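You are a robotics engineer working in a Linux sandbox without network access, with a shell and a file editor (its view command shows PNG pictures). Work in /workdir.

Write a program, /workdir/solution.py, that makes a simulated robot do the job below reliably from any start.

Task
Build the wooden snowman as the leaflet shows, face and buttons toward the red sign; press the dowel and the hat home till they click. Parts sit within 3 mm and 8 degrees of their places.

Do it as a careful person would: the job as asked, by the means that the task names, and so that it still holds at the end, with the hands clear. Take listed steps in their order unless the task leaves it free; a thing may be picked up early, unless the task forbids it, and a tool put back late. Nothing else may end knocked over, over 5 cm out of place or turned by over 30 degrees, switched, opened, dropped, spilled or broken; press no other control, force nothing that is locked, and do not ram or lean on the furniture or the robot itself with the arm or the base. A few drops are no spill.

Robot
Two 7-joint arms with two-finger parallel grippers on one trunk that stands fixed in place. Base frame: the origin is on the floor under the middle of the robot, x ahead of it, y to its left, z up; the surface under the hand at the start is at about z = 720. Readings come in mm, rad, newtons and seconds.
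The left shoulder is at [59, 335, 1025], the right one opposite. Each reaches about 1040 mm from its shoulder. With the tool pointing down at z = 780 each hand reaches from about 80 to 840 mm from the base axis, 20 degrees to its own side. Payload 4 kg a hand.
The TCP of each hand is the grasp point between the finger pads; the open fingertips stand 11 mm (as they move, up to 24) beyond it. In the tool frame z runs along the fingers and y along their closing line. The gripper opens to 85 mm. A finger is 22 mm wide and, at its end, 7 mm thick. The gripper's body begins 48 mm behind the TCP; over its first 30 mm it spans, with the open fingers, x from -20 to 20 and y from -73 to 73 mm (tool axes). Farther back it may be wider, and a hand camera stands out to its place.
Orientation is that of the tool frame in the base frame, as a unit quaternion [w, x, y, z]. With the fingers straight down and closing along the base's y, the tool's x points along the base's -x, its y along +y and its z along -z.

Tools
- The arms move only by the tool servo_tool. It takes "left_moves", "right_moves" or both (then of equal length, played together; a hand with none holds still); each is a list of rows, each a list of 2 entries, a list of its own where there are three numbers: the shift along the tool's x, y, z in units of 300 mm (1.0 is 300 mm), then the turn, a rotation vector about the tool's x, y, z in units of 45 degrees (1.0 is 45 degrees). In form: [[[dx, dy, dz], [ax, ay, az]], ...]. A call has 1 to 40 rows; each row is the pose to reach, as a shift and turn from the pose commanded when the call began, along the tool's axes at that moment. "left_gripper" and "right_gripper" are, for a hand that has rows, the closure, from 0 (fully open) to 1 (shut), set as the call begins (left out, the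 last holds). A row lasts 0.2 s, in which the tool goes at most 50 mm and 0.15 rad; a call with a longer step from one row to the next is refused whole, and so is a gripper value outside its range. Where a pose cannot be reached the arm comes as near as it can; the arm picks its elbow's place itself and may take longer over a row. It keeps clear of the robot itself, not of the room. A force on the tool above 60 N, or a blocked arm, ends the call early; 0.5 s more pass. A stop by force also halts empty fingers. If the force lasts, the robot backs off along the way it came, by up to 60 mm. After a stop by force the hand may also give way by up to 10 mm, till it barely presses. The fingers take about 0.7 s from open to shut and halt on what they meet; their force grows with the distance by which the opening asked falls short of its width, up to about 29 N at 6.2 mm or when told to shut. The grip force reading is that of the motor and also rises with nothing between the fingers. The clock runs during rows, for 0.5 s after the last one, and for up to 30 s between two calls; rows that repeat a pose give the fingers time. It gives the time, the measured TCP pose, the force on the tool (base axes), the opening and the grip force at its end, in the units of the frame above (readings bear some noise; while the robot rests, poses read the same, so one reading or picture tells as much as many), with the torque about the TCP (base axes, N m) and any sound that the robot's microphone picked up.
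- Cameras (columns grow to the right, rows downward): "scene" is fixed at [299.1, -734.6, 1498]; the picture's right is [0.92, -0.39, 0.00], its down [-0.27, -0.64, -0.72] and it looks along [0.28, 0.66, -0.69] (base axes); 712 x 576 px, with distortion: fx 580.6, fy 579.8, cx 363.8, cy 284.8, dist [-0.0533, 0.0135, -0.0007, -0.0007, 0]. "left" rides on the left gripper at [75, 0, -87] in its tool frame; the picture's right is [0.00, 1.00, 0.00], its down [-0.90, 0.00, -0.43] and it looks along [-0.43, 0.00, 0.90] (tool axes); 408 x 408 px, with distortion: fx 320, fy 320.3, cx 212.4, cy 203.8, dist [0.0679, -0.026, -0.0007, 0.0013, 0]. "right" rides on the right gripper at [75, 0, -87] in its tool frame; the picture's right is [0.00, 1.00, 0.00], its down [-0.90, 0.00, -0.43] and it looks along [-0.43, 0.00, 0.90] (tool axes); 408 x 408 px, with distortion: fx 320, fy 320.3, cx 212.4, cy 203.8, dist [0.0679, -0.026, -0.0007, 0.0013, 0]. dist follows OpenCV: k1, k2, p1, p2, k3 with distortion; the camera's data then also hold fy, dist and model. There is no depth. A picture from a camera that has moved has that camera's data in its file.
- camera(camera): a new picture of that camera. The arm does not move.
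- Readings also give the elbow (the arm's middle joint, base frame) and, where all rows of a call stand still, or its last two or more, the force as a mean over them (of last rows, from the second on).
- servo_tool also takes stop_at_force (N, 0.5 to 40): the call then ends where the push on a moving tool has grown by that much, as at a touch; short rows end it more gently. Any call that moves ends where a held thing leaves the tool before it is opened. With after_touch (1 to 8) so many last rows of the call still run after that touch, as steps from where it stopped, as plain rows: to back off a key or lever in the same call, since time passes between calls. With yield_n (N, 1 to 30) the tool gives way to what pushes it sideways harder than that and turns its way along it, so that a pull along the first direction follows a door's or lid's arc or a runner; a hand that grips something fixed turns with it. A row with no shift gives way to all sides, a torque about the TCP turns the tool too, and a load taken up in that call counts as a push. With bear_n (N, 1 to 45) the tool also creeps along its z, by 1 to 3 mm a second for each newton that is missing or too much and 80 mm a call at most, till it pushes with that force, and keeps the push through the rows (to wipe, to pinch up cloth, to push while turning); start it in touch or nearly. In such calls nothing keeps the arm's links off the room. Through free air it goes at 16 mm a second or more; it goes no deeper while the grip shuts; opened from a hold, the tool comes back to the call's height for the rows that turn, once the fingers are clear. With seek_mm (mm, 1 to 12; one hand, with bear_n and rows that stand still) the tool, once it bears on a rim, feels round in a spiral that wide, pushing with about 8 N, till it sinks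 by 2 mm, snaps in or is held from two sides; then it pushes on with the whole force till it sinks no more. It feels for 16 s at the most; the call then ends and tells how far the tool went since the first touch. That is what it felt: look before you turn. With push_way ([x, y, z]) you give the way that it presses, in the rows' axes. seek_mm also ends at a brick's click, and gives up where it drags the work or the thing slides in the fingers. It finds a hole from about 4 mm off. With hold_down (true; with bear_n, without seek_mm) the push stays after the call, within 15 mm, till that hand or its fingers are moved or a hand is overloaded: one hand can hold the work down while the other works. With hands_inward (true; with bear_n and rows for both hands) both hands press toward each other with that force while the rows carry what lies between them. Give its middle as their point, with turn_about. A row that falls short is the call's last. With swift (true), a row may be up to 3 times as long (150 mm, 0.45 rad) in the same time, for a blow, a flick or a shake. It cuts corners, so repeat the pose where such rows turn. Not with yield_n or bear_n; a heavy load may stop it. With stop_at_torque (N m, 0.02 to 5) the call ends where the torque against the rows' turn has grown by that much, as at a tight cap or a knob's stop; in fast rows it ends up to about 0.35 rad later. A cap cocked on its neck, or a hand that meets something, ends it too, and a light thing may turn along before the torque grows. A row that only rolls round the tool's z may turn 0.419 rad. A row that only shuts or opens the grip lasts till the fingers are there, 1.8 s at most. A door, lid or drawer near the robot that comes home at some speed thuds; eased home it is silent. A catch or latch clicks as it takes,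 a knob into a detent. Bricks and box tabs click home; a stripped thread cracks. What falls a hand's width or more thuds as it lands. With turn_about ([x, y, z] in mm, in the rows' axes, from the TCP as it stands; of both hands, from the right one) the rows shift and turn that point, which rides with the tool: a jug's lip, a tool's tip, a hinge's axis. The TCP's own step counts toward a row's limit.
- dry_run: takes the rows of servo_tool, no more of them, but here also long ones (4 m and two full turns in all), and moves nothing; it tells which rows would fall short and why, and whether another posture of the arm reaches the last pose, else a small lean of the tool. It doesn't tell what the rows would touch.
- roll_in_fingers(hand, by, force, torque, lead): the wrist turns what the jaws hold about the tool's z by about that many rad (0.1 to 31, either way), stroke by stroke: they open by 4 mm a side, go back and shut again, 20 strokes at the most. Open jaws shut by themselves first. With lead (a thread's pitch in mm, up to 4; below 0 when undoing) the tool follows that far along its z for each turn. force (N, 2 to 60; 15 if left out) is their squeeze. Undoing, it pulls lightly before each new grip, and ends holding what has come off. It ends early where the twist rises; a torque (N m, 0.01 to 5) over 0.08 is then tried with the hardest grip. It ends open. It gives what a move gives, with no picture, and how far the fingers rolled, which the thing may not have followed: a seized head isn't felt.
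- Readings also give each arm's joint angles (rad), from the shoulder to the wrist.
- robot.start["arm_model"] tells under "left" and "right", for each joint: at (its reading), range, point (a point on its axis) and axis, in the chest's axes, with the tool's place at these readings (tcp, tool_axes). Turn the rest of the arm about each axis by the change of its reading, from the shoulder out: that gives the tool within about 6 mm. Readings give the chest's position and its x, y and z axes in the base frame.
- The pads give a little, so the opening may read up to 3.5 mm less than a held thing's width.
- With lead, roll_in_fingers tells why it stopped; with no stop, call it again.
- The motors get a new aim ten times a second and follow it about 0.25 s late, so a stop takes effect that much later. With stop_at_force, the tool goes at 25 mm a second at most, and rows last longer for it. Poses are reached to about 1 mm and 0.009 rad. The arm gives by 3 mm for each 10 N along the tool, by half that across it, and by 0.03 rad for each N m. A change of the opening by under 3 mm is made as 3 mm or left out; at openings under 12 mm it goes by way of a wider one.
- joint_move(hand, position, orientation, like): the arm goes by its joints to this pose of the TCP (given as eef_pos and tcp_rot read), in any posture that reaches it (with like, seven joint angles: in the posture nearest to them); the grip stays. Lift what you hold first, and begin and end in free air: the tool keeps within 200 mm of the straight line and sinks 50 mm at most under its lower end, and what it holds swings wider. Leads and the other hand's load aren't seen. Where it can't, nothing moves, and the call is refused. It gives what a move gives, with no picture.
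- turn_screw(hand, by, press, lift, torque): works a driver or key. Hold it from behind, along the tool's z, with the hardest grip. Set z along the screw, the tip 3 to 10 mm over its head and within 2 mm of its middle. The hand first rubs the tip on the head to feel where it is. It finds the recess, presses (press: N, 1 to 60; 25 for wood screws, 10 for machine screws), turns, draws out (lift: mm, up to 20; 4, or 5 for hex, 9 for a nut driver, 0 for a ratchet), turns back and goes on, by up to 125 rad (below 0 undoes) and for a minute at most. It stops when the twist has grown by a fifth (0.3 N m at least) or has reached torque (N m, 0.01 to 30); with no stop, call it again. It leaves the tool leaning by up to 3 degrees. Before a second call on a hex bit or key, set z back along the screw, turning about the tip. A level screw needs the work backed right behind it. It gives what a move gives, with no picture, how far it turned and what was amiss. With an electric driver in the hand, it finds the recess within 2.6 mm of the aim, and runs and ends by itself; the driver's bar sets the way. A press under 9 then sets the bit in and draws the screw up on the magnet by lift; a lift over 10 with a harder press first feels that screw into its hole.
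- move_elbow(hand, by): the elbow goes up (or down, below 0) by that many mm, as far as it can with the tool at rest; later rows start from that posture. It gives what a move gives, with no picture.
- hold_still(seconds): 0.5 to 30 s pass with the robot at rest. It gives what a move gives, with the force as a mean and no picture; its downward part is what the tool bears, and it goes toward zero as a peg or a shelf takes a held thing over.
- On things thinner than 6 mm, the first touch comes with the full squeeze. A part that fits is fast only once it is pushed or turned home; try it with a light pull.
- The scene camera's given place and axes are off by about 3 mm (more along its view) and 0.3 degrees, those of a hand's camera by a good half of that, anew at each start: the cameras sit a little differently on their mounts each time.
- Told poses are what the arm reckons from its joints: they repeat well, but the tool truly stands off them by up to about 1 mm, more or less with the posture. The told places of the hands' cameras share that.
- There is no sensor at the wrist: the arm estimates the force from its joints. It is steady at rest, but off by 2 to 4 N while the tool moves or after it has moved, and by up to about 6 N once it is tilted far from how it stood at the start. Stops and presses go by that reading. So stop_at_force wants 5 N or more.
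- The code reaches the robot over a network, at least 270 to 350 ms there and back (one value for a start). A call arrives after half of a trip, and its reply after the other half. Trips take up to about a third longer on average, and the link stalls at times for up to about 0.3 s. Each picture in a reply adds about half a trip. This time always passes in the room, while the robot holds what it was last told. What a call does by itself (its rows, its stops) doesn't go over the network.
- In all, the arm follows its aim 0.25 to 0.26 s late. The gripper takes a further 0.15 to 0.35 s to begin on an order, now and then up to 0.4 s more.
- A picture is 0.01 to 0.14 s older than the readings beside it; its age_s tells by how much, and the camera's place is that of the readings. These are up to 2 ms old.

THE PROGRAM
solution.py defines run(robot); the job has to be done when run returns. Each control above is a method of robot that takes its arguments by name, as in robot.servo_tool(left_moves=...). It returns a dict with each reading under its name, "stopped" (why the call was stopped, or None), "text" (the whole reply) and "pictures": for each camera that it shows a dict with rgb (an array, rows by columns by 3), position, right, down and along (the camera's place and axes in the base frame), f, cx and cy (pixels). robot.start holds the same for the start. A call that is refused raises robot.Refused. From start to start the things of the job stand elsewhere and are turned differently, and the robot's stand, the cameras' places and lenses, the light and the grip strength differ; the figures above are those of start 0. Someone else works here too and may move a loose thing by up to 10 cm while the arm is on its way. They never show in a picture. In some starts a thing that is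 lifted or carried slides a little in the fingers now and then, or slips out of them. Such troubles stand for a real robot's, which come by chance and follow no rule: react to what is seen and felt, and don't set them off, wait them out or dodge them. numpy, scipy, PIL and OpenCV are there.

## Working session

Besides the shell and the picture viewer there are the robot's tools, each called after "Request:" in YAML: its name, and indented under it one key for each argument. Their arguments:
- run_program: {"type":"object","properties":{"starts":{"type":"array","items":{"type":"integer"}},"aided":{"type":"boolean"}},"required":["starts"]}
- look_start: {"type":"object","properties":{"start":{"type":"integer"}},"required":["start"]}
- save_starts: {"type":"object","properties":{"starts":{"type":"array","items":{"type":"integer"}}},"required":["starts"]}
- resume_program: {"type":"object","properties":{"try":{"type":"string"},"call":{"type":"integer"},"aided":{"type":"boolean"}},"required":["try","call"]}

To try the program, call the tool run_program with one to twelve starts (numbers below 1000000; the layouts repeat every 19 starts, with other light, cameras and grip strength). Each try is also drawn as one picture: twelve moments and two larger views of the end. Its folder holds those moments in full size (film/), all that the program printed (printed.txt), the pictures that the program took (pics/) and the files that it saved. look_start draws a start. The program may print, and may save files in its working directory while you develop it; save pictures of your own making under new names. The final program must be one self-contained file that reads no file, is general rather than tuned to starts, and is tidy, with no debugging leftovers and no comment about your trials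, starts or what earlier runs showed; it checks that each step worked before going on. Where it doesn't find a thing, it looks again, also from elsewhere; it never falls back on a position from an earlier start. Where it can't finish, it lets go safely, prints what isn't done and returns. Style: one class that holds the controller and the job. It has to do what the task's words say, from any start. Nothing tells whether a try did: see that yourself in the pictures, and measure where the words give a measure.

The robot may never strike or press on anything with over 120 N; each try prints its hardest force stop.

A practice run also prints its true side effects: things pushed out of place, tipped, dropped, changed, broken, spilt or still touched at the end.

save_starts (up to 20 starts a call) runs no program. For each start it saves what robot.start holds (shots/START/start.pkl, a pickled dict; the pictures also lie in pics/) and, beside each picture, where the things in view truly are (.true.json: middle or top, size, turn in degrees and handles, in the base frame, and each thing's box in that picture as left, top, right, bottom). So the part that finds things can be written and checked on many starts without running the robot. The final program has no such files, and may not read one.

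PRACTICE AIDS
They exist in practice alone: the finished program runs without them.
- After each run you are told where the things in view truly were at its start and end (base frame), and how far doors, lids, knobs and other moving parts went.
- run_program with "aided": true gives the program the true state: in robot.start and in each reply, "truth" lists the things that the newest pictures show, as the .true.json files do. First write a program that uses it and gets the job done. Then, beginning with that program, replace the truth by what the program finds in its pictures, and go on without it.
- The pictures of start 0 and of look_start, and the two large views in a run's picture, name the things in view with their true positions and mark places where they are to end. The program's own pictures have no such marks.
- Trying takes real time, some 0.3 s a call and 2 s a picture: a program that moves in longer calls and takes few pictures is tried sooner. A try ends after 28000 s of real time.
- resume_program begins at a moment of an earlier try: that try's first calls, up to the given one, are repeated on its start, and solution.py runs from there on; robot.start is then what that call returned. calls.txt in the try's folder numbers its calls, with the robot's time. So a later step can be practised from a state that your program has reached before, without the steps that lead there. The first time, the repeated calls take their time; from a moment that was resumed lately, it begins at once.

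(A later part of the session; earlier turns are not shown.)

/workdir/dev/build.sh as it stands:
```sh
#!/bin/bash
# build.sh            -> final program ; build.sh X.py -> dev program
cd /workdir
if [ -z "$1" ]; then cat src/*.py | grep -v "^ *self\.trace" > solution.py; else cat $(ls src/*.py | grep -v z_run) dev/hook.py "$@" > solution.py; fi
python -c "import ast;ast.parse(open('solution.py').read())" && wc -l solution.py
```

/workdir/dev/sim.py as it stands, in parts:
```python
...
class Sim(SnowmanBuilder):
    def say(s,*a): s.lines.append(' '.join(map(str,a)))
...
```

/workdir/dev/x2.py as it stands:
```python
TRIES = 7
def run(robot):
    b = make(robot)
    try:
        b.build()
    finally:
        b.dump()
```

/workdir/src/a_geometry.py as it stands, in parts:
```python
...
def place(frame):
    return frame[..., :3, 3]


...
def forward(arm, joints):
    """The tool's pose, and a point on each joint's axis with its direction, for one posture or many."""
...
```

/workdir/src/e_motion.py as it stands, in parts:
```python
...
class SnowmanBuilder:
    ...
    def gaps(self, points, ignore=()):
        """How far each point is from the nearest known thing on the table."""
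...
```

Request:
resume_program:
  try: "044_start25"
  call: 993
  aided: true

```text
start 25: the program ran to its end; ended at 3381 s after 368 calls; force stops 0; side effects: none; picture: runs/045_start25/film.png
truly, at the start (base frame, mm): large ball middle [702.0, 187.0, 749.0], turned -85.0 degrees; buttoned ball middle [448.0, -333.0, 745.0], turned -81.0 degrees; felt scarf middle [460.0, 438.0, 730.0], turned -95.0 degrees; snowman head middle [490.0, 221.0, 742.0], turned 102.0 degrees; hat brim middle [655.0, -185.0, 737.0], turned -90.0 degrees; carrot nose middle [535.0, 305.0, 742.0], turned 180.0 degrees; twig arm middle [515.0, 397.0, 742.0], turned 90.0 degrees; twig arm middle [525.0, -297.0, 742.0], turned -90.0 degrees; long dowel middle [665.0, -85.0, 804.0], turned 180.0 degrees; hat crown middle [618.0, -346.0, 739.0], turned -45.0 degrees; log stand middle [595.0, 35.0, 743.0], turned -90.0 degrees; snowman project board middle [575.0, 35.0, 738.0], turned -90.0 degrees
truly, at the end (base frame, mm): large ball middle [594.0, 33.0, 769.0], turned -84.0 degrees; buttoned ball middle [593.0, 33.0, 811.0], turned -86.0 degrees; felt scarf middle [598.0, 36.0, 834.0], turned -86.0 degrees; snowman head middle [594.0, 33.0, 854.0], turned -86.0 degrees; hat brim middle [594.0, 33.0, 872.0], turned -94.0 degrees; carrot nose middle [562.0, 19.0, 751.0], turned 73.0 degrees; twig arm middle [591.0, 70.0, 828.0], turned 94.0 degrees; twig arm middle [596.0, -3.0, 828.0], turned -86.0 degrees; hat crown middle [593.0, 33.0, 888.0], turned -160.0 degrees; log stand middle [593.0, 33.0, 743.0], turned -85.0 degrees; snowman project board middle [575.0, 35.0, 738.0], turned -90.0 degrees; snowman leaflet middle [852.0, 57.0, 853.0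], turned -90.0 degrees
nose: no hand can get at the nose
nose: no hand can get at the nose
nose: no hand can get at the nose
nose: no hand can get at the nose
nose: no hand can get at the nose
nose: no hand can get at the nose
nose: no hand can get at the nose
nose: no hand can get at the nose
nose: no hand can get at the nose
nose: no hand can get at the nose
nose: no hand can get at the nose
['nose']
```

```bash
cd /workdir; cat simout/d.txt; cat runs/045_start25/printed.txt | head -100; cat dev/tr.sh; dev/tr.sh 045 25 | head -80
```

```text
L14 seed 2 stand [561. -48.] ok rows 3051 swings 9 pics 117 plans 13 room 0.13 low 8.6 52s moved ['stand', 'dowel', 'head']
L11 seed 2 stand [595. -65.] ok rows 2828 swings 12 pics 109 plans 11 room 0.07 low -3.5 54s moved ['buttoned ball']
      1 LOW -3.5 left row 0/17 noarm -3.5 {'dowel': 2.5} ['carry', 'insert', 'sight', 'hover', 'go_to_best', 'go']
L14 seed 3 stand [645. -65.] ok rows 2821 swings 10 pics 114 plans 12 room 0.14 low 7.0 55s moved ['scarf', 'head', 'brim', 'crown', 'right twig']
L11 seed 3 stand [529. -93.] ok rows 3068 swings 16 pics 114 plans 12 room 0.05 low -13.9 57s moved ['stand', 'dowel', 'buttoned ball']
      1 LOW -13.9 left row 0/12 noarm -13.9 {} ['carry', 'insert', 'sight', 'hover', 'go_to_best', 'go']
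nose: no hand can get at the nose
nose: no hand can get at the nose
nose: no hand can get at the nose
nose: no hand can get at the nose
nose: no hand can get at the nose
nose: no hand can get at the nose
nose: no hand can get at the nose
nose: no hand can get at the nose
nose: no hand can get at the nose
nose: no hand can get at the nose
nose: no hand can get at the nose
['nose']
#!/bin/bash
# tr.sh run start [from-step]
f=$(ls -d /workdir/runs/$(printf %03d $1)_start$2)/trace.txt
if [ -n "$3" ]; then sed -n "/=== STEP $3/,\$p" $f; else cat $f; fi | sed 's/  */ /g; s/\[ /[/g; s/ \]/]/g; s/ lead \(0.0\|inf\)//; s/truetilt/tt/; s/share /s/; s/CALL servo_tool//; s/; the commanded.*//' | cut -c1-150ls: cannot access '/workdir/runs/037_start25': No such file or directory
cat: /trace.txt: No such file or directory
```

View /workdir/runs/045_start25/film.png

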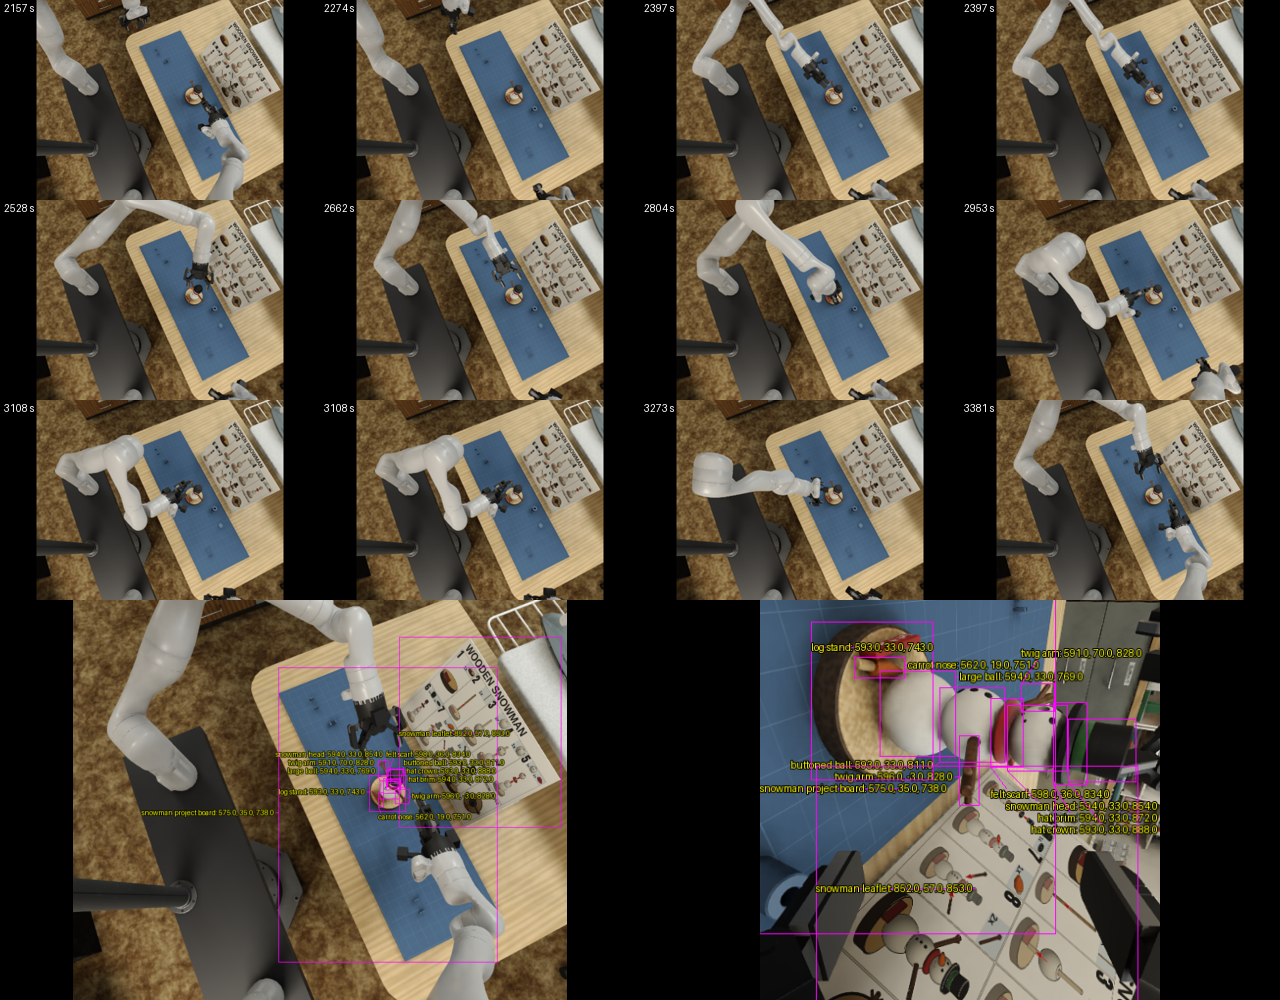

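```bash
cd /workdir; cat dev/sim.py; dev/tr.sh 45 25 | head -120
```

```text
# sim.py seeds layouts : kinematic run of the whole job with perfect sight
exec(open('/workdir/dev/lib.py').read())
import traceback, collections
SRC={}
for r in (39,41,42):
    for d in glob.glob(f'/workdir/runs/0{r}_*'): SRC[int(d.split('start')[1])%19]=d
builder('42:26')
def quat(T): return np.roll(Rotation.from_matrix(T[:3,:3]).as_quat(),1)
class Fake:
    class Refused(Exception): pass
    def __init__(s,b,rng): s.b=b; s.rng=rng; s.rows=0; s.swings=0; s.shorts=0; s.low=(99,None); s.minroom=9
    def servo_tool(s,**k):
        b=s.b; out={'stopped':None,'text':''}
        for h in HANDS:
            if h+'_moves' not in k: continue
            arm=b.arms[h]; j=b.joints(h); base=b.tool(h); J=[]
            for sh,tu in k[h+'_moves']:
                goal=base@pose(np.array(sh)*300,turn(np.array(tu)*45)[:3,:3])
                j=j+s.rng.normal(0,0.004,7)
                for _ in range(6):
                    ch,miss=joint_step(arm,j,goal); j=np.clip(j+ch,arm.limits[:,0],arm.limits[:,1])
                    if miss<1e-4: break
                J.append(j); s.rows+=1
                if miss>1e-2:
                    out['text']='short'; s.shorts+=1; b.say('SHORT',h,j.round(2),stack()); goal=forward(arm,j)[0]; break
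            s.minroom=min(s.minroom,joint_room(arm,np.array(J)).min())
            if h+'_gripper' in k: out[h+'_gripper_width']=max(FULL_OPENING*(1-k[h+'_gripper']),b.block[h])
            out.update({h+'_eef_pos':place(goal),h+'_tcp_rot':quat(goal),h+'_joint angles':j})
            if 'go' in stack():
                c=b.clearance(h,np.array(J),out.get(h+'_gripper_width')).min()
                if c<s.low[0]: s.low=(round(c,1),stack())
                if c<3:
                    pts,rad=arm_balls(arm,np.array(J),b.hand_balls(h,out.get(h+'_gripper_width')))
                    things={**{n:(PARTS[n],f) for n,f in b.where.items()},**b.rests}
                    g={n:round(float((distance_from(p,f,pts)-rad).min()),1) for n,(p,f) in things.items()}
                    i=b.clearance(h,np.array(J),out.get(h+'_gripper_width')).argmin()
                    b.say('LOW',round(c,1),h,f'row {i}/{len(J)}','noarm',round(b.clearance(h,np.array(J),out.get(h+'_gripper_width'),('other arm',)).min(),1),{n:v for n,v in g.items() if v<3},stack())
        return out
    def joint_move(s,hand,position,orientation,like):
        s.swings+=1
        return {'stopped':None,'text':'',hand+'_eef_pos':np.array(position),hand+'_tcp_rot':np.array(orientation),hand+'_joint angles':np.array(like)}
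def stack(): return [f.name for f in traceback.extract_stack() if f.name not in ('<module>','one','servo','servo_tool','stack','build','follow_leaflet','do_step','<genexpr>','move','amend')]
def recognised(part,guesses,*a):
    L=sys._getframe(1).f_locals
    return L['frame'],1.0
def fit(part,frame,*a,**k): return frame,1.0
def likeliest_turn(part,frame,*a): return frame,9
def covered(view,*a): return view
def banded(frame,views): return frame
class Sim(SnowmanBuilder):
    def say(s,*a): s.lines.append(' '.join(map(str,a)))
    def picture(s,hand): s.pics+=1; return Record(hand=hand,tool=s.tool(hand),camera=s.tool(hand)@MOUNT)
    def trace_push(s,*a): pass
    def trace_plan(s,name,p): s.plans.append(name[:4]); s.verbose and print('PLAN',name,p.hand,round(p.cost),place(p.target).round())
    def stand_in(s,view): return s.where['stand']
    def see_load(s,hand,view): return 1.0
    def see_host(s,*a): return True
    def prepare(s): return True
    def watch(s,hand):
        try: 
            load=s.held[hand]; keep=load.grip,s.where[HOSTS[load.name]]
            super().watch(hand); load.grip,s.where[HOSTS[load.name]]=keep
        except LookupError: s.say('no watch',s.held[hand].name); raise
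    def grip(s,name,hand,frame):
        s.block[hand]=PARTS[name].width-1; super().grip(name,hand,frame)
    def let_go(s,hand):
        s.block[hand]=0; name=s.held[hand].name; super().let_go(hand)
        if s.is_mounted(name,s.where[name]):
            off=inverse(s.seat(name))@s.where[name]
            s.where[name]=s.where[name]@pose(-Z*off[2,3]*np.sign(off[2,2]))
            if name in FACING and name not in s.built and s.rng.random()<s.twist: s.where[name]=s.where[name]@turn(Z*s.rng.uniform(-25,25))
            if name in PLUGGED and s.rng.random()<s.twist:
                a=s.rng.uniform(-12,12); c=place(s.where['stand'])
                for n in s.where:
                    if n in (('head','nose') if name=='nose' else ('buttoned ball','scarf','head','nose',*TWIGS)) and s.is_mounted(n,s.where[n]) or n==name: s.turned[n]=turned(s.where[n],Z*a,c)
                s.where.update(s.turned); s.turned={}
    def pinch(s): super().pinch(); s.snapped.add('nose')
    def press_twigs(s): super().press_twigs(); s.snapped.update(TWIGS)
    def press(s,name): super().press(name); s.snapped.add(name)
    @contextlib.contextmanager
    def attempt(s,what):
        try: yield
        except Exception as e: s.say('>>',what,repr(e),[f.name for f in traceback.extract_tb(e.__traceback__)][2:])
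    def review(s,names):
        r=super().review(names)
        if r: s.say('review wrong',r)
        return r
def one(layout,seed,verbose=False):
    global TRIES; TRIES=6
    b=builder(SRC[layout],'dowel'); b.__class__=Sim; TRIES=6
    rng=np.random.default_rng(seed*100+layout); b.rng=rng; b.robot=Fake(b,rng); b.lines=[]; b.pics=0; b.plans=[]; b.block=dict(left=0,right=0); b.handled=0; b.prodded=set(); b.turned={}; b.verbose=verbose
    b.twist=0.3*(seed>0)
    for h in HANDS:
        T=forward(b.arms[h],b.joints(h))[0]; b.readings[h+'_eef_pos']=place(T); b.readings[h+'_tcp_rot']=quat(T); b.aim[h]=T
    moves=[]
    for name in ['stand',*STEPS] if seed else []:
        if rng.random()<(0.3 if name not in RESTS else 0.15):
            for _ in range(50):
                sh=heading(rng.uniform(0,360))*rng.uniform(20,100); T=moved(b.where[name],sh); p=PARTS[name]
                if name in RESTS:
                    model,ways=restings(name)[1]; w=ways[rng.integers(len(ways))]; T=pose((*place(T)[:2],w[2,3]),w[:3,:3]); T=righted(name,T)
                else: T=turned(T,Z*rng.uniform(-1,1)*(10 if name=='stand' else 180))
                B=balls_of(p,T)
                if (b.gaps(B[:,:3],(name,'sign'))-B[:,3]).min()>(40 if name=='stand' else 12) and cv2.pointPolygonTest(b.board,tuple(place(T)[:2]),True)>p.radius:
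                    if name=='stand': b.set_stand(T)
                    else: b.where[name]=T
                    moves.append(name); break
    t=time.time(); stand=place(b.where['stand'])[:2].round()
    undone=b.follow_leaflet()
    for h in HANDS:
        if not b.park(h): b.say('not parked',h) if norm(place(b.aim[h])[:2]-stand)<250 else 0
    r=b.robot
    print(f'L{layout} seed {seed} stand {stand} {"UNDONE "+str(undone) if undone else "ok"} rows {r.rows} swings {r.swings} pics {b.pics} plans {len(b.plans)} room {r.minroom:.2f} low {r.low[0]} {time.time()-t:.0f}s moved {moves}',flush=True)
    for l,n in collections.Counter(b.lines).items(): print('     ',n,l[:230],flush=True)
    return b
if __name__=='__main__':
    for seed in eval(sys.argv[1]):
        for layout in eval(sys.argv[2]): one(layout,seed,len(sys.argv)>3)
[0 2459s] === STEP buttoned ball
[2 2465s] inspect buttoned ball l 1 [593. 32.6 811.2] az -176.2 tilt 0.2 s0.96 lead 2.2 err [-1. 0.6 0.2] yaw -0.2 tt 0
[6 2478s] inspect buttoned ball l 2 [593.8 32. 810.9] az -176.2 tilt 0.2 s0.96 lead 4.4 err [-0.2 0. -0.1] yaw -0.2 tt 0
[6 2478s] === DONE buttoned ball
[6 2478s] === STEP scarf
[9 2488s] inspect scarf l 1 [595.1 31.9 832.3] az -157.8 tilt 3.5 s0.88 err [-2.9 -4.1 -1.7] yaw 0.2 tt 0
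[11 2492s] inspect scarf l 2 [595.1 32. 832.7] az -158.0 tilt 2.7 s0.81 err [-2.9 -4. -1.3] yaw -0.0 tt 0
[11 2492s] PLAN scarf left cost 52 pick az -123 tilt 10 camaz 57 put az -141 tilt 10 camaz 39 [593. 33. 834.] yaw -176 grip [-33.6 -0. 26.]
[15 2502s] take scarf l 1 [594.8 31.4 834.] az -158.0 tilt 0.0 s1.00 err [-3.2 -4.6 -0.] yaw -0.0 tt 0
[27 2528s] inspect scarf l 1 [593.9 32. 832.1] az -177.1 tilt 3.0 s0.77 err [-5.1 -3. -1.9] yaw -0.1 tt 0
[29 2532s] inspect scarf l 2 [594.1 32.4 833.1] az -177.3 tilt 2.1 s0.77 err [-4.9 -2.6 -0.9] yaw -0.3 tt 0
[29 2532s] === DONE scarf
[29 2532s] === STEP head
[31 2536s] inspect head l 1 [594.5 32.1 854.] az 138.4 tilt 0.8 s0.82 lead 2.1 err [0.5 0.1 -0.] yaw 0.4 tt 0
[33 2540s] inspect head l 2 [594.5 32.2 853.8] az 138.7 tilt 1.2 s0.85 lead 3.6 err [0.5 0.2 -0.2] yaw 0.7 tt 0
[33 2540s] PLAN head right cost 194 pick az 94 tilt 75 camaz 94 put az 108 tilt 75 camaz 108 [592. 32. 854.] yaw 153 grip [0. -0. 11.1]
[38 2555s] take head r 1 [594.1 31.7 854.1] az 138.8 tilt 0.0 s1.00 err [0.1 -0.3 0.1] yaw 0.8 tt 0
[50 2584s] inspect head l 1 [594. 32. 853.7] az 151.5 tilt 0.5 s0.86 lead 2.2 err [-0. -0. -0.3] yaw -0.5 tt 0
[54 2598s] inspect head l 2 [594. 32.2 853.6] az 152.4 tilt 0.9 s0.86 lead 3.8 err [-0. 0.2 -0.4] yaw 0.4 tt 0
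[54 2598s] PLAN head right cost 206 pick az -28 tilt 75 camaz -28 put az -16 tilt 75 camaz -16 [593. 32. 854.] yaw 164 grip [-0. -0. 11.1]
[57 2611s] take head r 1 [593.4 33. 854.] az 152.3 tilt 0.0 s0.93 err [-0.6 1. -0.] yaw 0.3 tt 0
[72 2649s] inspect head l 1 [595.8 32.4 854.2] az 163.3 tilt 0.8 s0.84 lead 1.9 err [-0.2 -0.6 0.2] yaw -0.7 tt 0
[76 2662s] inspect head l 2 [595.2 32.4 854.] az 165.3 tilt 1.5 s0.85 lead 2.9 err [-0.8 -0.6 0.] yaw 1.3 tt 0
[76 2662s] PLAN head right cost 97 pick az -30 tilt 75 camaz 150 put az -10 tilt 75 camaz 170 [593. 33. 854.] yaw -175 grip [0. 0. 11.1]
[80 2678s] take head r 1 [595.1 32.9 854.] az 164.8 tilt 0.0 s0.94 err [-0.9 -0.1 0.] yaw 0.8 tt 0
[93 2711s] inspect head l 1 [595.3 32.2 854.4] az -176.8 tilt 0.2 s0.89 lead 2.4 err [0.3 -0.8 0.4] yaw 0.2 tt 0
[97 2726s] inspect head l 2 [595.3 32.3 854.3] az -176.1 tilt 0.8 s0.85 lead 3.0 err [0.3 -0.7 0.3] yaw 0.9 tt 0
[97 2726s] === DONE head
[97 2726s] === STEP crown
[99 2728s] inspect crown l 1 [595.9 32.1 888.9] az -116.0 tilt 1.3 s0.99 err [-0.1 0.1 0.9] yaw 134.0 tt 1
[102 2741s] inspect crown l 2 [595.8 31.7 888.7] az -116.3 tilt 2.2 s0.92 err [-0.2 -0.3 0.7] yaw 133.7 tt 1
[114 2762s] pushed crown short 2.1 clicks 2
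[121 2775s] inspect crown l 1 [594.4 33.9 887.9] az -116.2 tilt 1.9 s0.88 err [2.4 -0.1 -0.1] yaw 133.8 tt 1
[123 2781s] inspect crown l 2 [591.7 33.9 888.9] az -116.0 tilt 1.2 s0.93 err [-0.3 -0.1 0.9] yaw 134.0 tt 1
[123 2781s] === DONE crown
[123 2781s] === STEP nose
[125 2784s] inspect nose l 1 [565.2 27.6 853.4] az -176.7 tilt 96.3 s0.48 err [3.2 8.6 102.4] yaw 108.3 tt 97
[128 2794s] inspect nose l 2 [574.6 25.7 854.5] az -2.1 tilt 84.0 s0.31 err [12.6 6.7 103.5] yaw 101.7 tt 97
[133 2809s] inspect nose l 1 [569.2 35.5 856.3] az 13.2 tilt 87.4 s0.47 err [7.2 16.5 105.3] yaw 122.3 tt 97
[135 2814s] inspect nose l 2 [573.3 27.8 854.2] az 4.6 tilt 81.2 s0.32 err [11.3 8.8 103.2] yaw 110.9 tt 97
[145 2834s] inspect nose l 1 [563. 19.7 745.4] az -92.7 tilt 88.7 s0.82 err [1. 0.7 -5.6] yaw -1.7 tt 97
[147 2839s] inspect nose l 2 [562.1 18.6 752.3] az 76.5 tilt 93.2 s0.78 err [0.1 -0.4 1.3] yaw -2.0 tt 97
[147 2839s] === STEP head
[151 2852s] inspect head l 1 [593.5 34. 853.8] az -176.6 tilt 1.0 s0.90 lead 4.9 err [0.5 0. -0.2] yaw -0.6 tt 1
[155 2867s] inspect head l 2 [592.9 34.1 853.9] az -176.2 tilt 1.3 s0.86 lead 7.5 err [-0.1 0.1 -0.1] yaw -0.2 tt 1
[155 2867s] === DONE head
[161 2883s] inspect nose l 1 [562.3 19. 751.9] az -105.8 tilt 84.2 s0.66 err [0.3 0. 0.9] yaw -0.5 tt 97
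[163 2886s] inspect nose l 2 [562.5 19.3 751.3] az -131.5 tilt 89.3 s0.68 err [0.5 0.3 0.3] yaw -2.8 tt 97
[167 2893s] inspect nose l 1 [571.7 30.9 853.9] az 46.0 tilt 89.5 s0.50 err [9.7 11.9 102.9] yaw 111.7 tt 97
[169 2899s] inspect nose l 2 [563.2 27.5 854.5] az -177.8 tilt 96.5 s0.28 err [1.2 8.5 103.5] yaw 109.5 tt 97
[181 2927s] inspect nose l 1 [563.1 19.9 744.8] az -83.7 tilt 88.8 s0.80 err [1.1 0.9 -6.2] yaw -1.9 tt 97
[183 2931s] inspect nose l 2 [562.2 18.7 751.7] az 77.1 tilt 91.9 s0.75 err [0.2 -0.3 0.7] yaw -1.3 tt 97
[183 2931s] >> nose: no hand can get at the nose
[187 2941s] inspect nose l 1 [563.3 19. 749.7] az 129.0 tilt 90.2 s0.66 err [1.3 0. -1.3] yaw -1.7 tt 97
[189 2944s] inspect nose l 2 [562.3 18.5 751.8] az -111.6 tilt 86.8 s0.64 err [0.3 -0.5 0.8] yaw -2.4 tt 97
[193 2953s] inspect nose l 1 [571.9 29.8 854.4] az 3.6 tilt 89.1 s0.50 err [9.9 10.8 103.4] yaw 109.7 tt 97
[196 2963s] inspect nose l 2 [566.4 31.6 853.1] az 169.8 tilt 93.9 s0.37 err [4.4 12.6 102.1] yaw 97.9 tt 97
[206 2982s] inspect nose l 1 [562.9 29. 743.5] az 76.5 tilt 92.2 s0.75 err [0.9 10. -7.5] yaw 1.3 tt 97
[208 2986s] inspect nose l 2 [562.2 18.2 751.4] az -147.5 tilt 89.5 s0.77 err [0.2 -0.8 0.4] yaw 0.2 tt 97
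[208 2986s] >> nose: no hand can get at the nose
[212 2993s] inspect nose l 1 [562.1 18.9 751.] az 69.9 tilt 92.8 s0.68 err [0.1 -0.1 -0.] yaw -1.8 tt 97
[214 2996s] inspect nose l 2 [562.2 19. 750.9] az 106.4 tilt 90.3 s0.73 err [0.2 0. -0.1] yaw -0.5 tt 97
[214 2996s] >> nose: no hand can get at the nose
[214 2996s] === FAILED nose
[214 2996s] === STEP left twig
[216 3002s] inspect left twig l 1 [589. 70.8 827.4] az -82.9 tilt 64.9 s0.89 err [-1. -0.2 0.4] yaw 2.8 tt 24
[218 3009s] inspect left twig l 2 [590.1 71.9 827.] az -86.6 tilt 65.2 s0.80 err [0.1 0.9 0.] yaw 1.5 tt 24
[218 3009s] === DONE left twig
[218 3009s] === STEP right twig
[221 3015s] inspect right twig r 1 [593.5 -1.7 827.5] az 94.6 tilt 64.9 s0.98 err [-1.5 1.3 -0.5] yaw -0.5 tt 25
[223 3020s] inspect right twig r 2 [595.2 -3.4 828.6] az 96.2 tilt 64.8 s0.94 err [0.2 -0.4 0.6] yaw -1.0 tt 25
[223 3020s] === DONE right twig
[223 3020s] === STEP buttoned ball
[226 3029s] inspect buttoned ball l 1 [592.3 33.6 811.2] az -176.0 tilt 0.8 s0.93 lead 2.3 err [-0.7 -0.4 0.2] yaw 0.0 tt 1
[228 3036s] inspect buttoned ball l 2 [592.7 33.6 811.] az -176.2 tilt 1.1 s0.91 lead 3.1 err [-0.3 -0.4 -0.] yaw -0.2 tt 1
[228 3036s] === DONE buttoned ball
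[228 3036s] === STEP scarf
[230 3042s] inspect scarf l 1 [592.1 33.2 831.8] az -176.0 tilt 4.4 s0.84 err [-4.9 -3.8 -2.2] yaw 0.0 tt 1
[232 3047s] inspect scarf l 2 [592.4 34.5 834.1] az -176.7 tilt 1.9 s0.67 err [-4.6 -2.5 0.1] yaw -0.7 tt 1
[232 3047s] === DONE scarf
[232 3047s] === STEP head
[234 3052s] inspect head l 1 [592.9 34.2 854.3] az -174.9 tilt 1.4 s0.89 lead 2.5 err [-0.1 0.2 0.3] yaw 1.1 tt 1
[238 3068s] inspect head l 2 [592.9 34. 854.] az -176.2 tilt 1.3 s0.90 lead 7.4 err [-0.1 -0. 0.] yaw -0.2 tt 1
[238 3068s] === DONE head
[238 3068s] === STEP crown
[240 3072s] inspect crown l 1 [592.6 34.7 889.1] az -115.7 tilt 1.4 s0.97 err [0.6 0.7 1.1] yaw 134.3 tt 1
[243 3081s] inspect crown l 2 [591.9 34.5 889.] az -116.6 tilt 2.2 s0.89 err [-0.1 0.5 1.] yaw 133.4 tt 1
[252 3096s] pushed crown short 1.5 clicks 2
[259 3108s] inspect crown l 1 [594.2 33.6 888.5] az -117.4 tilt 1.5 s0.98 err [1.2 0.6 0.5] yaw 132.6 tt 0
[262 3116s] inspect crown l 2 [592.9 33. 888.9] az -119.7 tilt 0.5 s0.95 err [-0.1 -0. 0.9] yaw 130.3 tt 0
[262 3116s] === DONE crown
[262 3116s] === STEP nose
[265 3126s] inspect nose l 1 [562.6 18.1 750.2] az 71.5 tilt 90.9 s0.72 err [0.6 -0.9 -0.8] yaw -0.1 tt 96
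[267 3129s] inspect nose l 2 [562.4 18.6 750.8] az -98.8 tilt 87.1 s0.76 err [0.4 -0.4 -0.2] yaw -1.2 tt 96
[267 3129s] >> nose: no hand can get at the nose
[271 3137s] inspect nose l 1 [563.9 19.4 749.1] az -107.4 tilt 89.0 s0.69 err [1.9 0.4 -1.9] yaw -0.7 tt 96
[273 3142s] inspect nose l 2 [562.4 18.5 751.8] az 93.4 tilt 91.3 s0.72 err [0.4 -0.5 0.8] yaw -0.2 tt 96
[273 3142s] >> nose: no hand can get at the nose
[277 3151s] inspect nose l 1 [562.1 18.1 752.3] az -108.6 tilt 86.9 s0.72 err [0.1 -0.9 1.3] yaw -2.2 tt 96
[279 3156s] inspect nose l 2 [562.6 18.9 751.4] az 63.7 tilt 91.9 s0.78 err [0.6 -0.1 0.4] yaw -1.3 tt 96
[279 3156s] >> nose: no hand can get at the nose
[283 3164s] inspect nose l 1 [563.4 19.7 749.7] az -110.8 tilt 89.3 s0.67 err [1.4 0.7 -1.3] yaw -1.7 tt 96
[285 3169s] inspect nose l 2 [562.1 18.9 752.1] az 59.1 tilt 90.8 s0.76 err [0.1 -0.1 1.1] yaw -1.2 tt 96
[285 3169s] >> nose: no hand can get at the nose
[285 3169s] === FAILED nose
[285 3169s] === STEP left twig
[289 3184s] inspect left twig l 1 [590.6 70.3 828.5] az -87.0 tilt 67.2 s1.00 err [-0.4 0.3 0.5] yaw -0.6 tt 24
[292 3192s] inspect left twig l 2 [590.7 70.9 827.7] az -86.7 tilt 65.5 s0.87 err [-0.3 0.9 -0.3] yaw -0.1 tt 24
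[292 3192s] === DONE left twig
[292 3192s] === STEP right twig
[294 3196s] inspect right twig r 1 [595.9 -3.8 828.5] az 94.2 tilt 67.2 s1.00 err [-0.1 -0.8 0.5] yaw -0.0 tt 25
[299 3213s] inspect right twig r 2 [594.8 -3.7 828.1] az 93.9 tilt 66.5 s0.97 err [-1.2 -0.7 0.1] yaw 2.7 tt 25
[299 3213s] === DONE right twig
[299 3213s] === STEP buttoned ball
[302 3225s] inspect buttoned ball l 1 [593.6 32.8 810.6] az -176.2 tilt 0.2 s0.95 lead 2.4 err [0.6 -0.2 -0.4] yaw -0.2 tt 0
[305 3233s] inspect buttoned ball l 2 [592.9 32.8 811.2] az -176.1 tilt 0.7 s0.82 lead 3.9 err [-0.1 -0.2 0.2] yaw -0.1 tt 0
[305 3233s] === DONE buttoned ball
[305 3233s] === STEP scarf
[307 3240s] inspect scarf l 1 [592.8 32.5 831.5] az -175.9 tilt 3.9 s0.83 err [-5.2 -3.5 -2.5] yaw 0.1 tt 0
[309 3244s] inspect scarf l 2 [593. 33.5 833.] az -176.8 tilt 1.6 s0.79 err [-5. -2.5 -1.] yaw -0.8 tt 0
```

```bash
cd /workdir; python - <<'E'
s=open('dev/sim.py').read()
s=s.replace("""                    b.say('LOW',""","""                    k_=(pts[i,:,2]-rad).argmin(); b.say('lowest ball',k_,len(rad),pts[i,k_].round(),rad[k_],'held',b.held[h] and b.held[h].name,'gaps',(b.gaps(pts[i])-rad).min().round(1),(b.gaps(pts[i])-rad).argmin(),'tool',place(forward(arm,J[i])[0]).round())
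                    b.say('LOW',""")
open('dev/sim.py','w').write(s)
E
(OMP_NUM_THREADS=1 python dev/sim.py "[2,3]" "[11]" > simout/e.txt 2>&1 &) ; dev/build.sh dev/x2.py
```

```text
1997 solution.py
```

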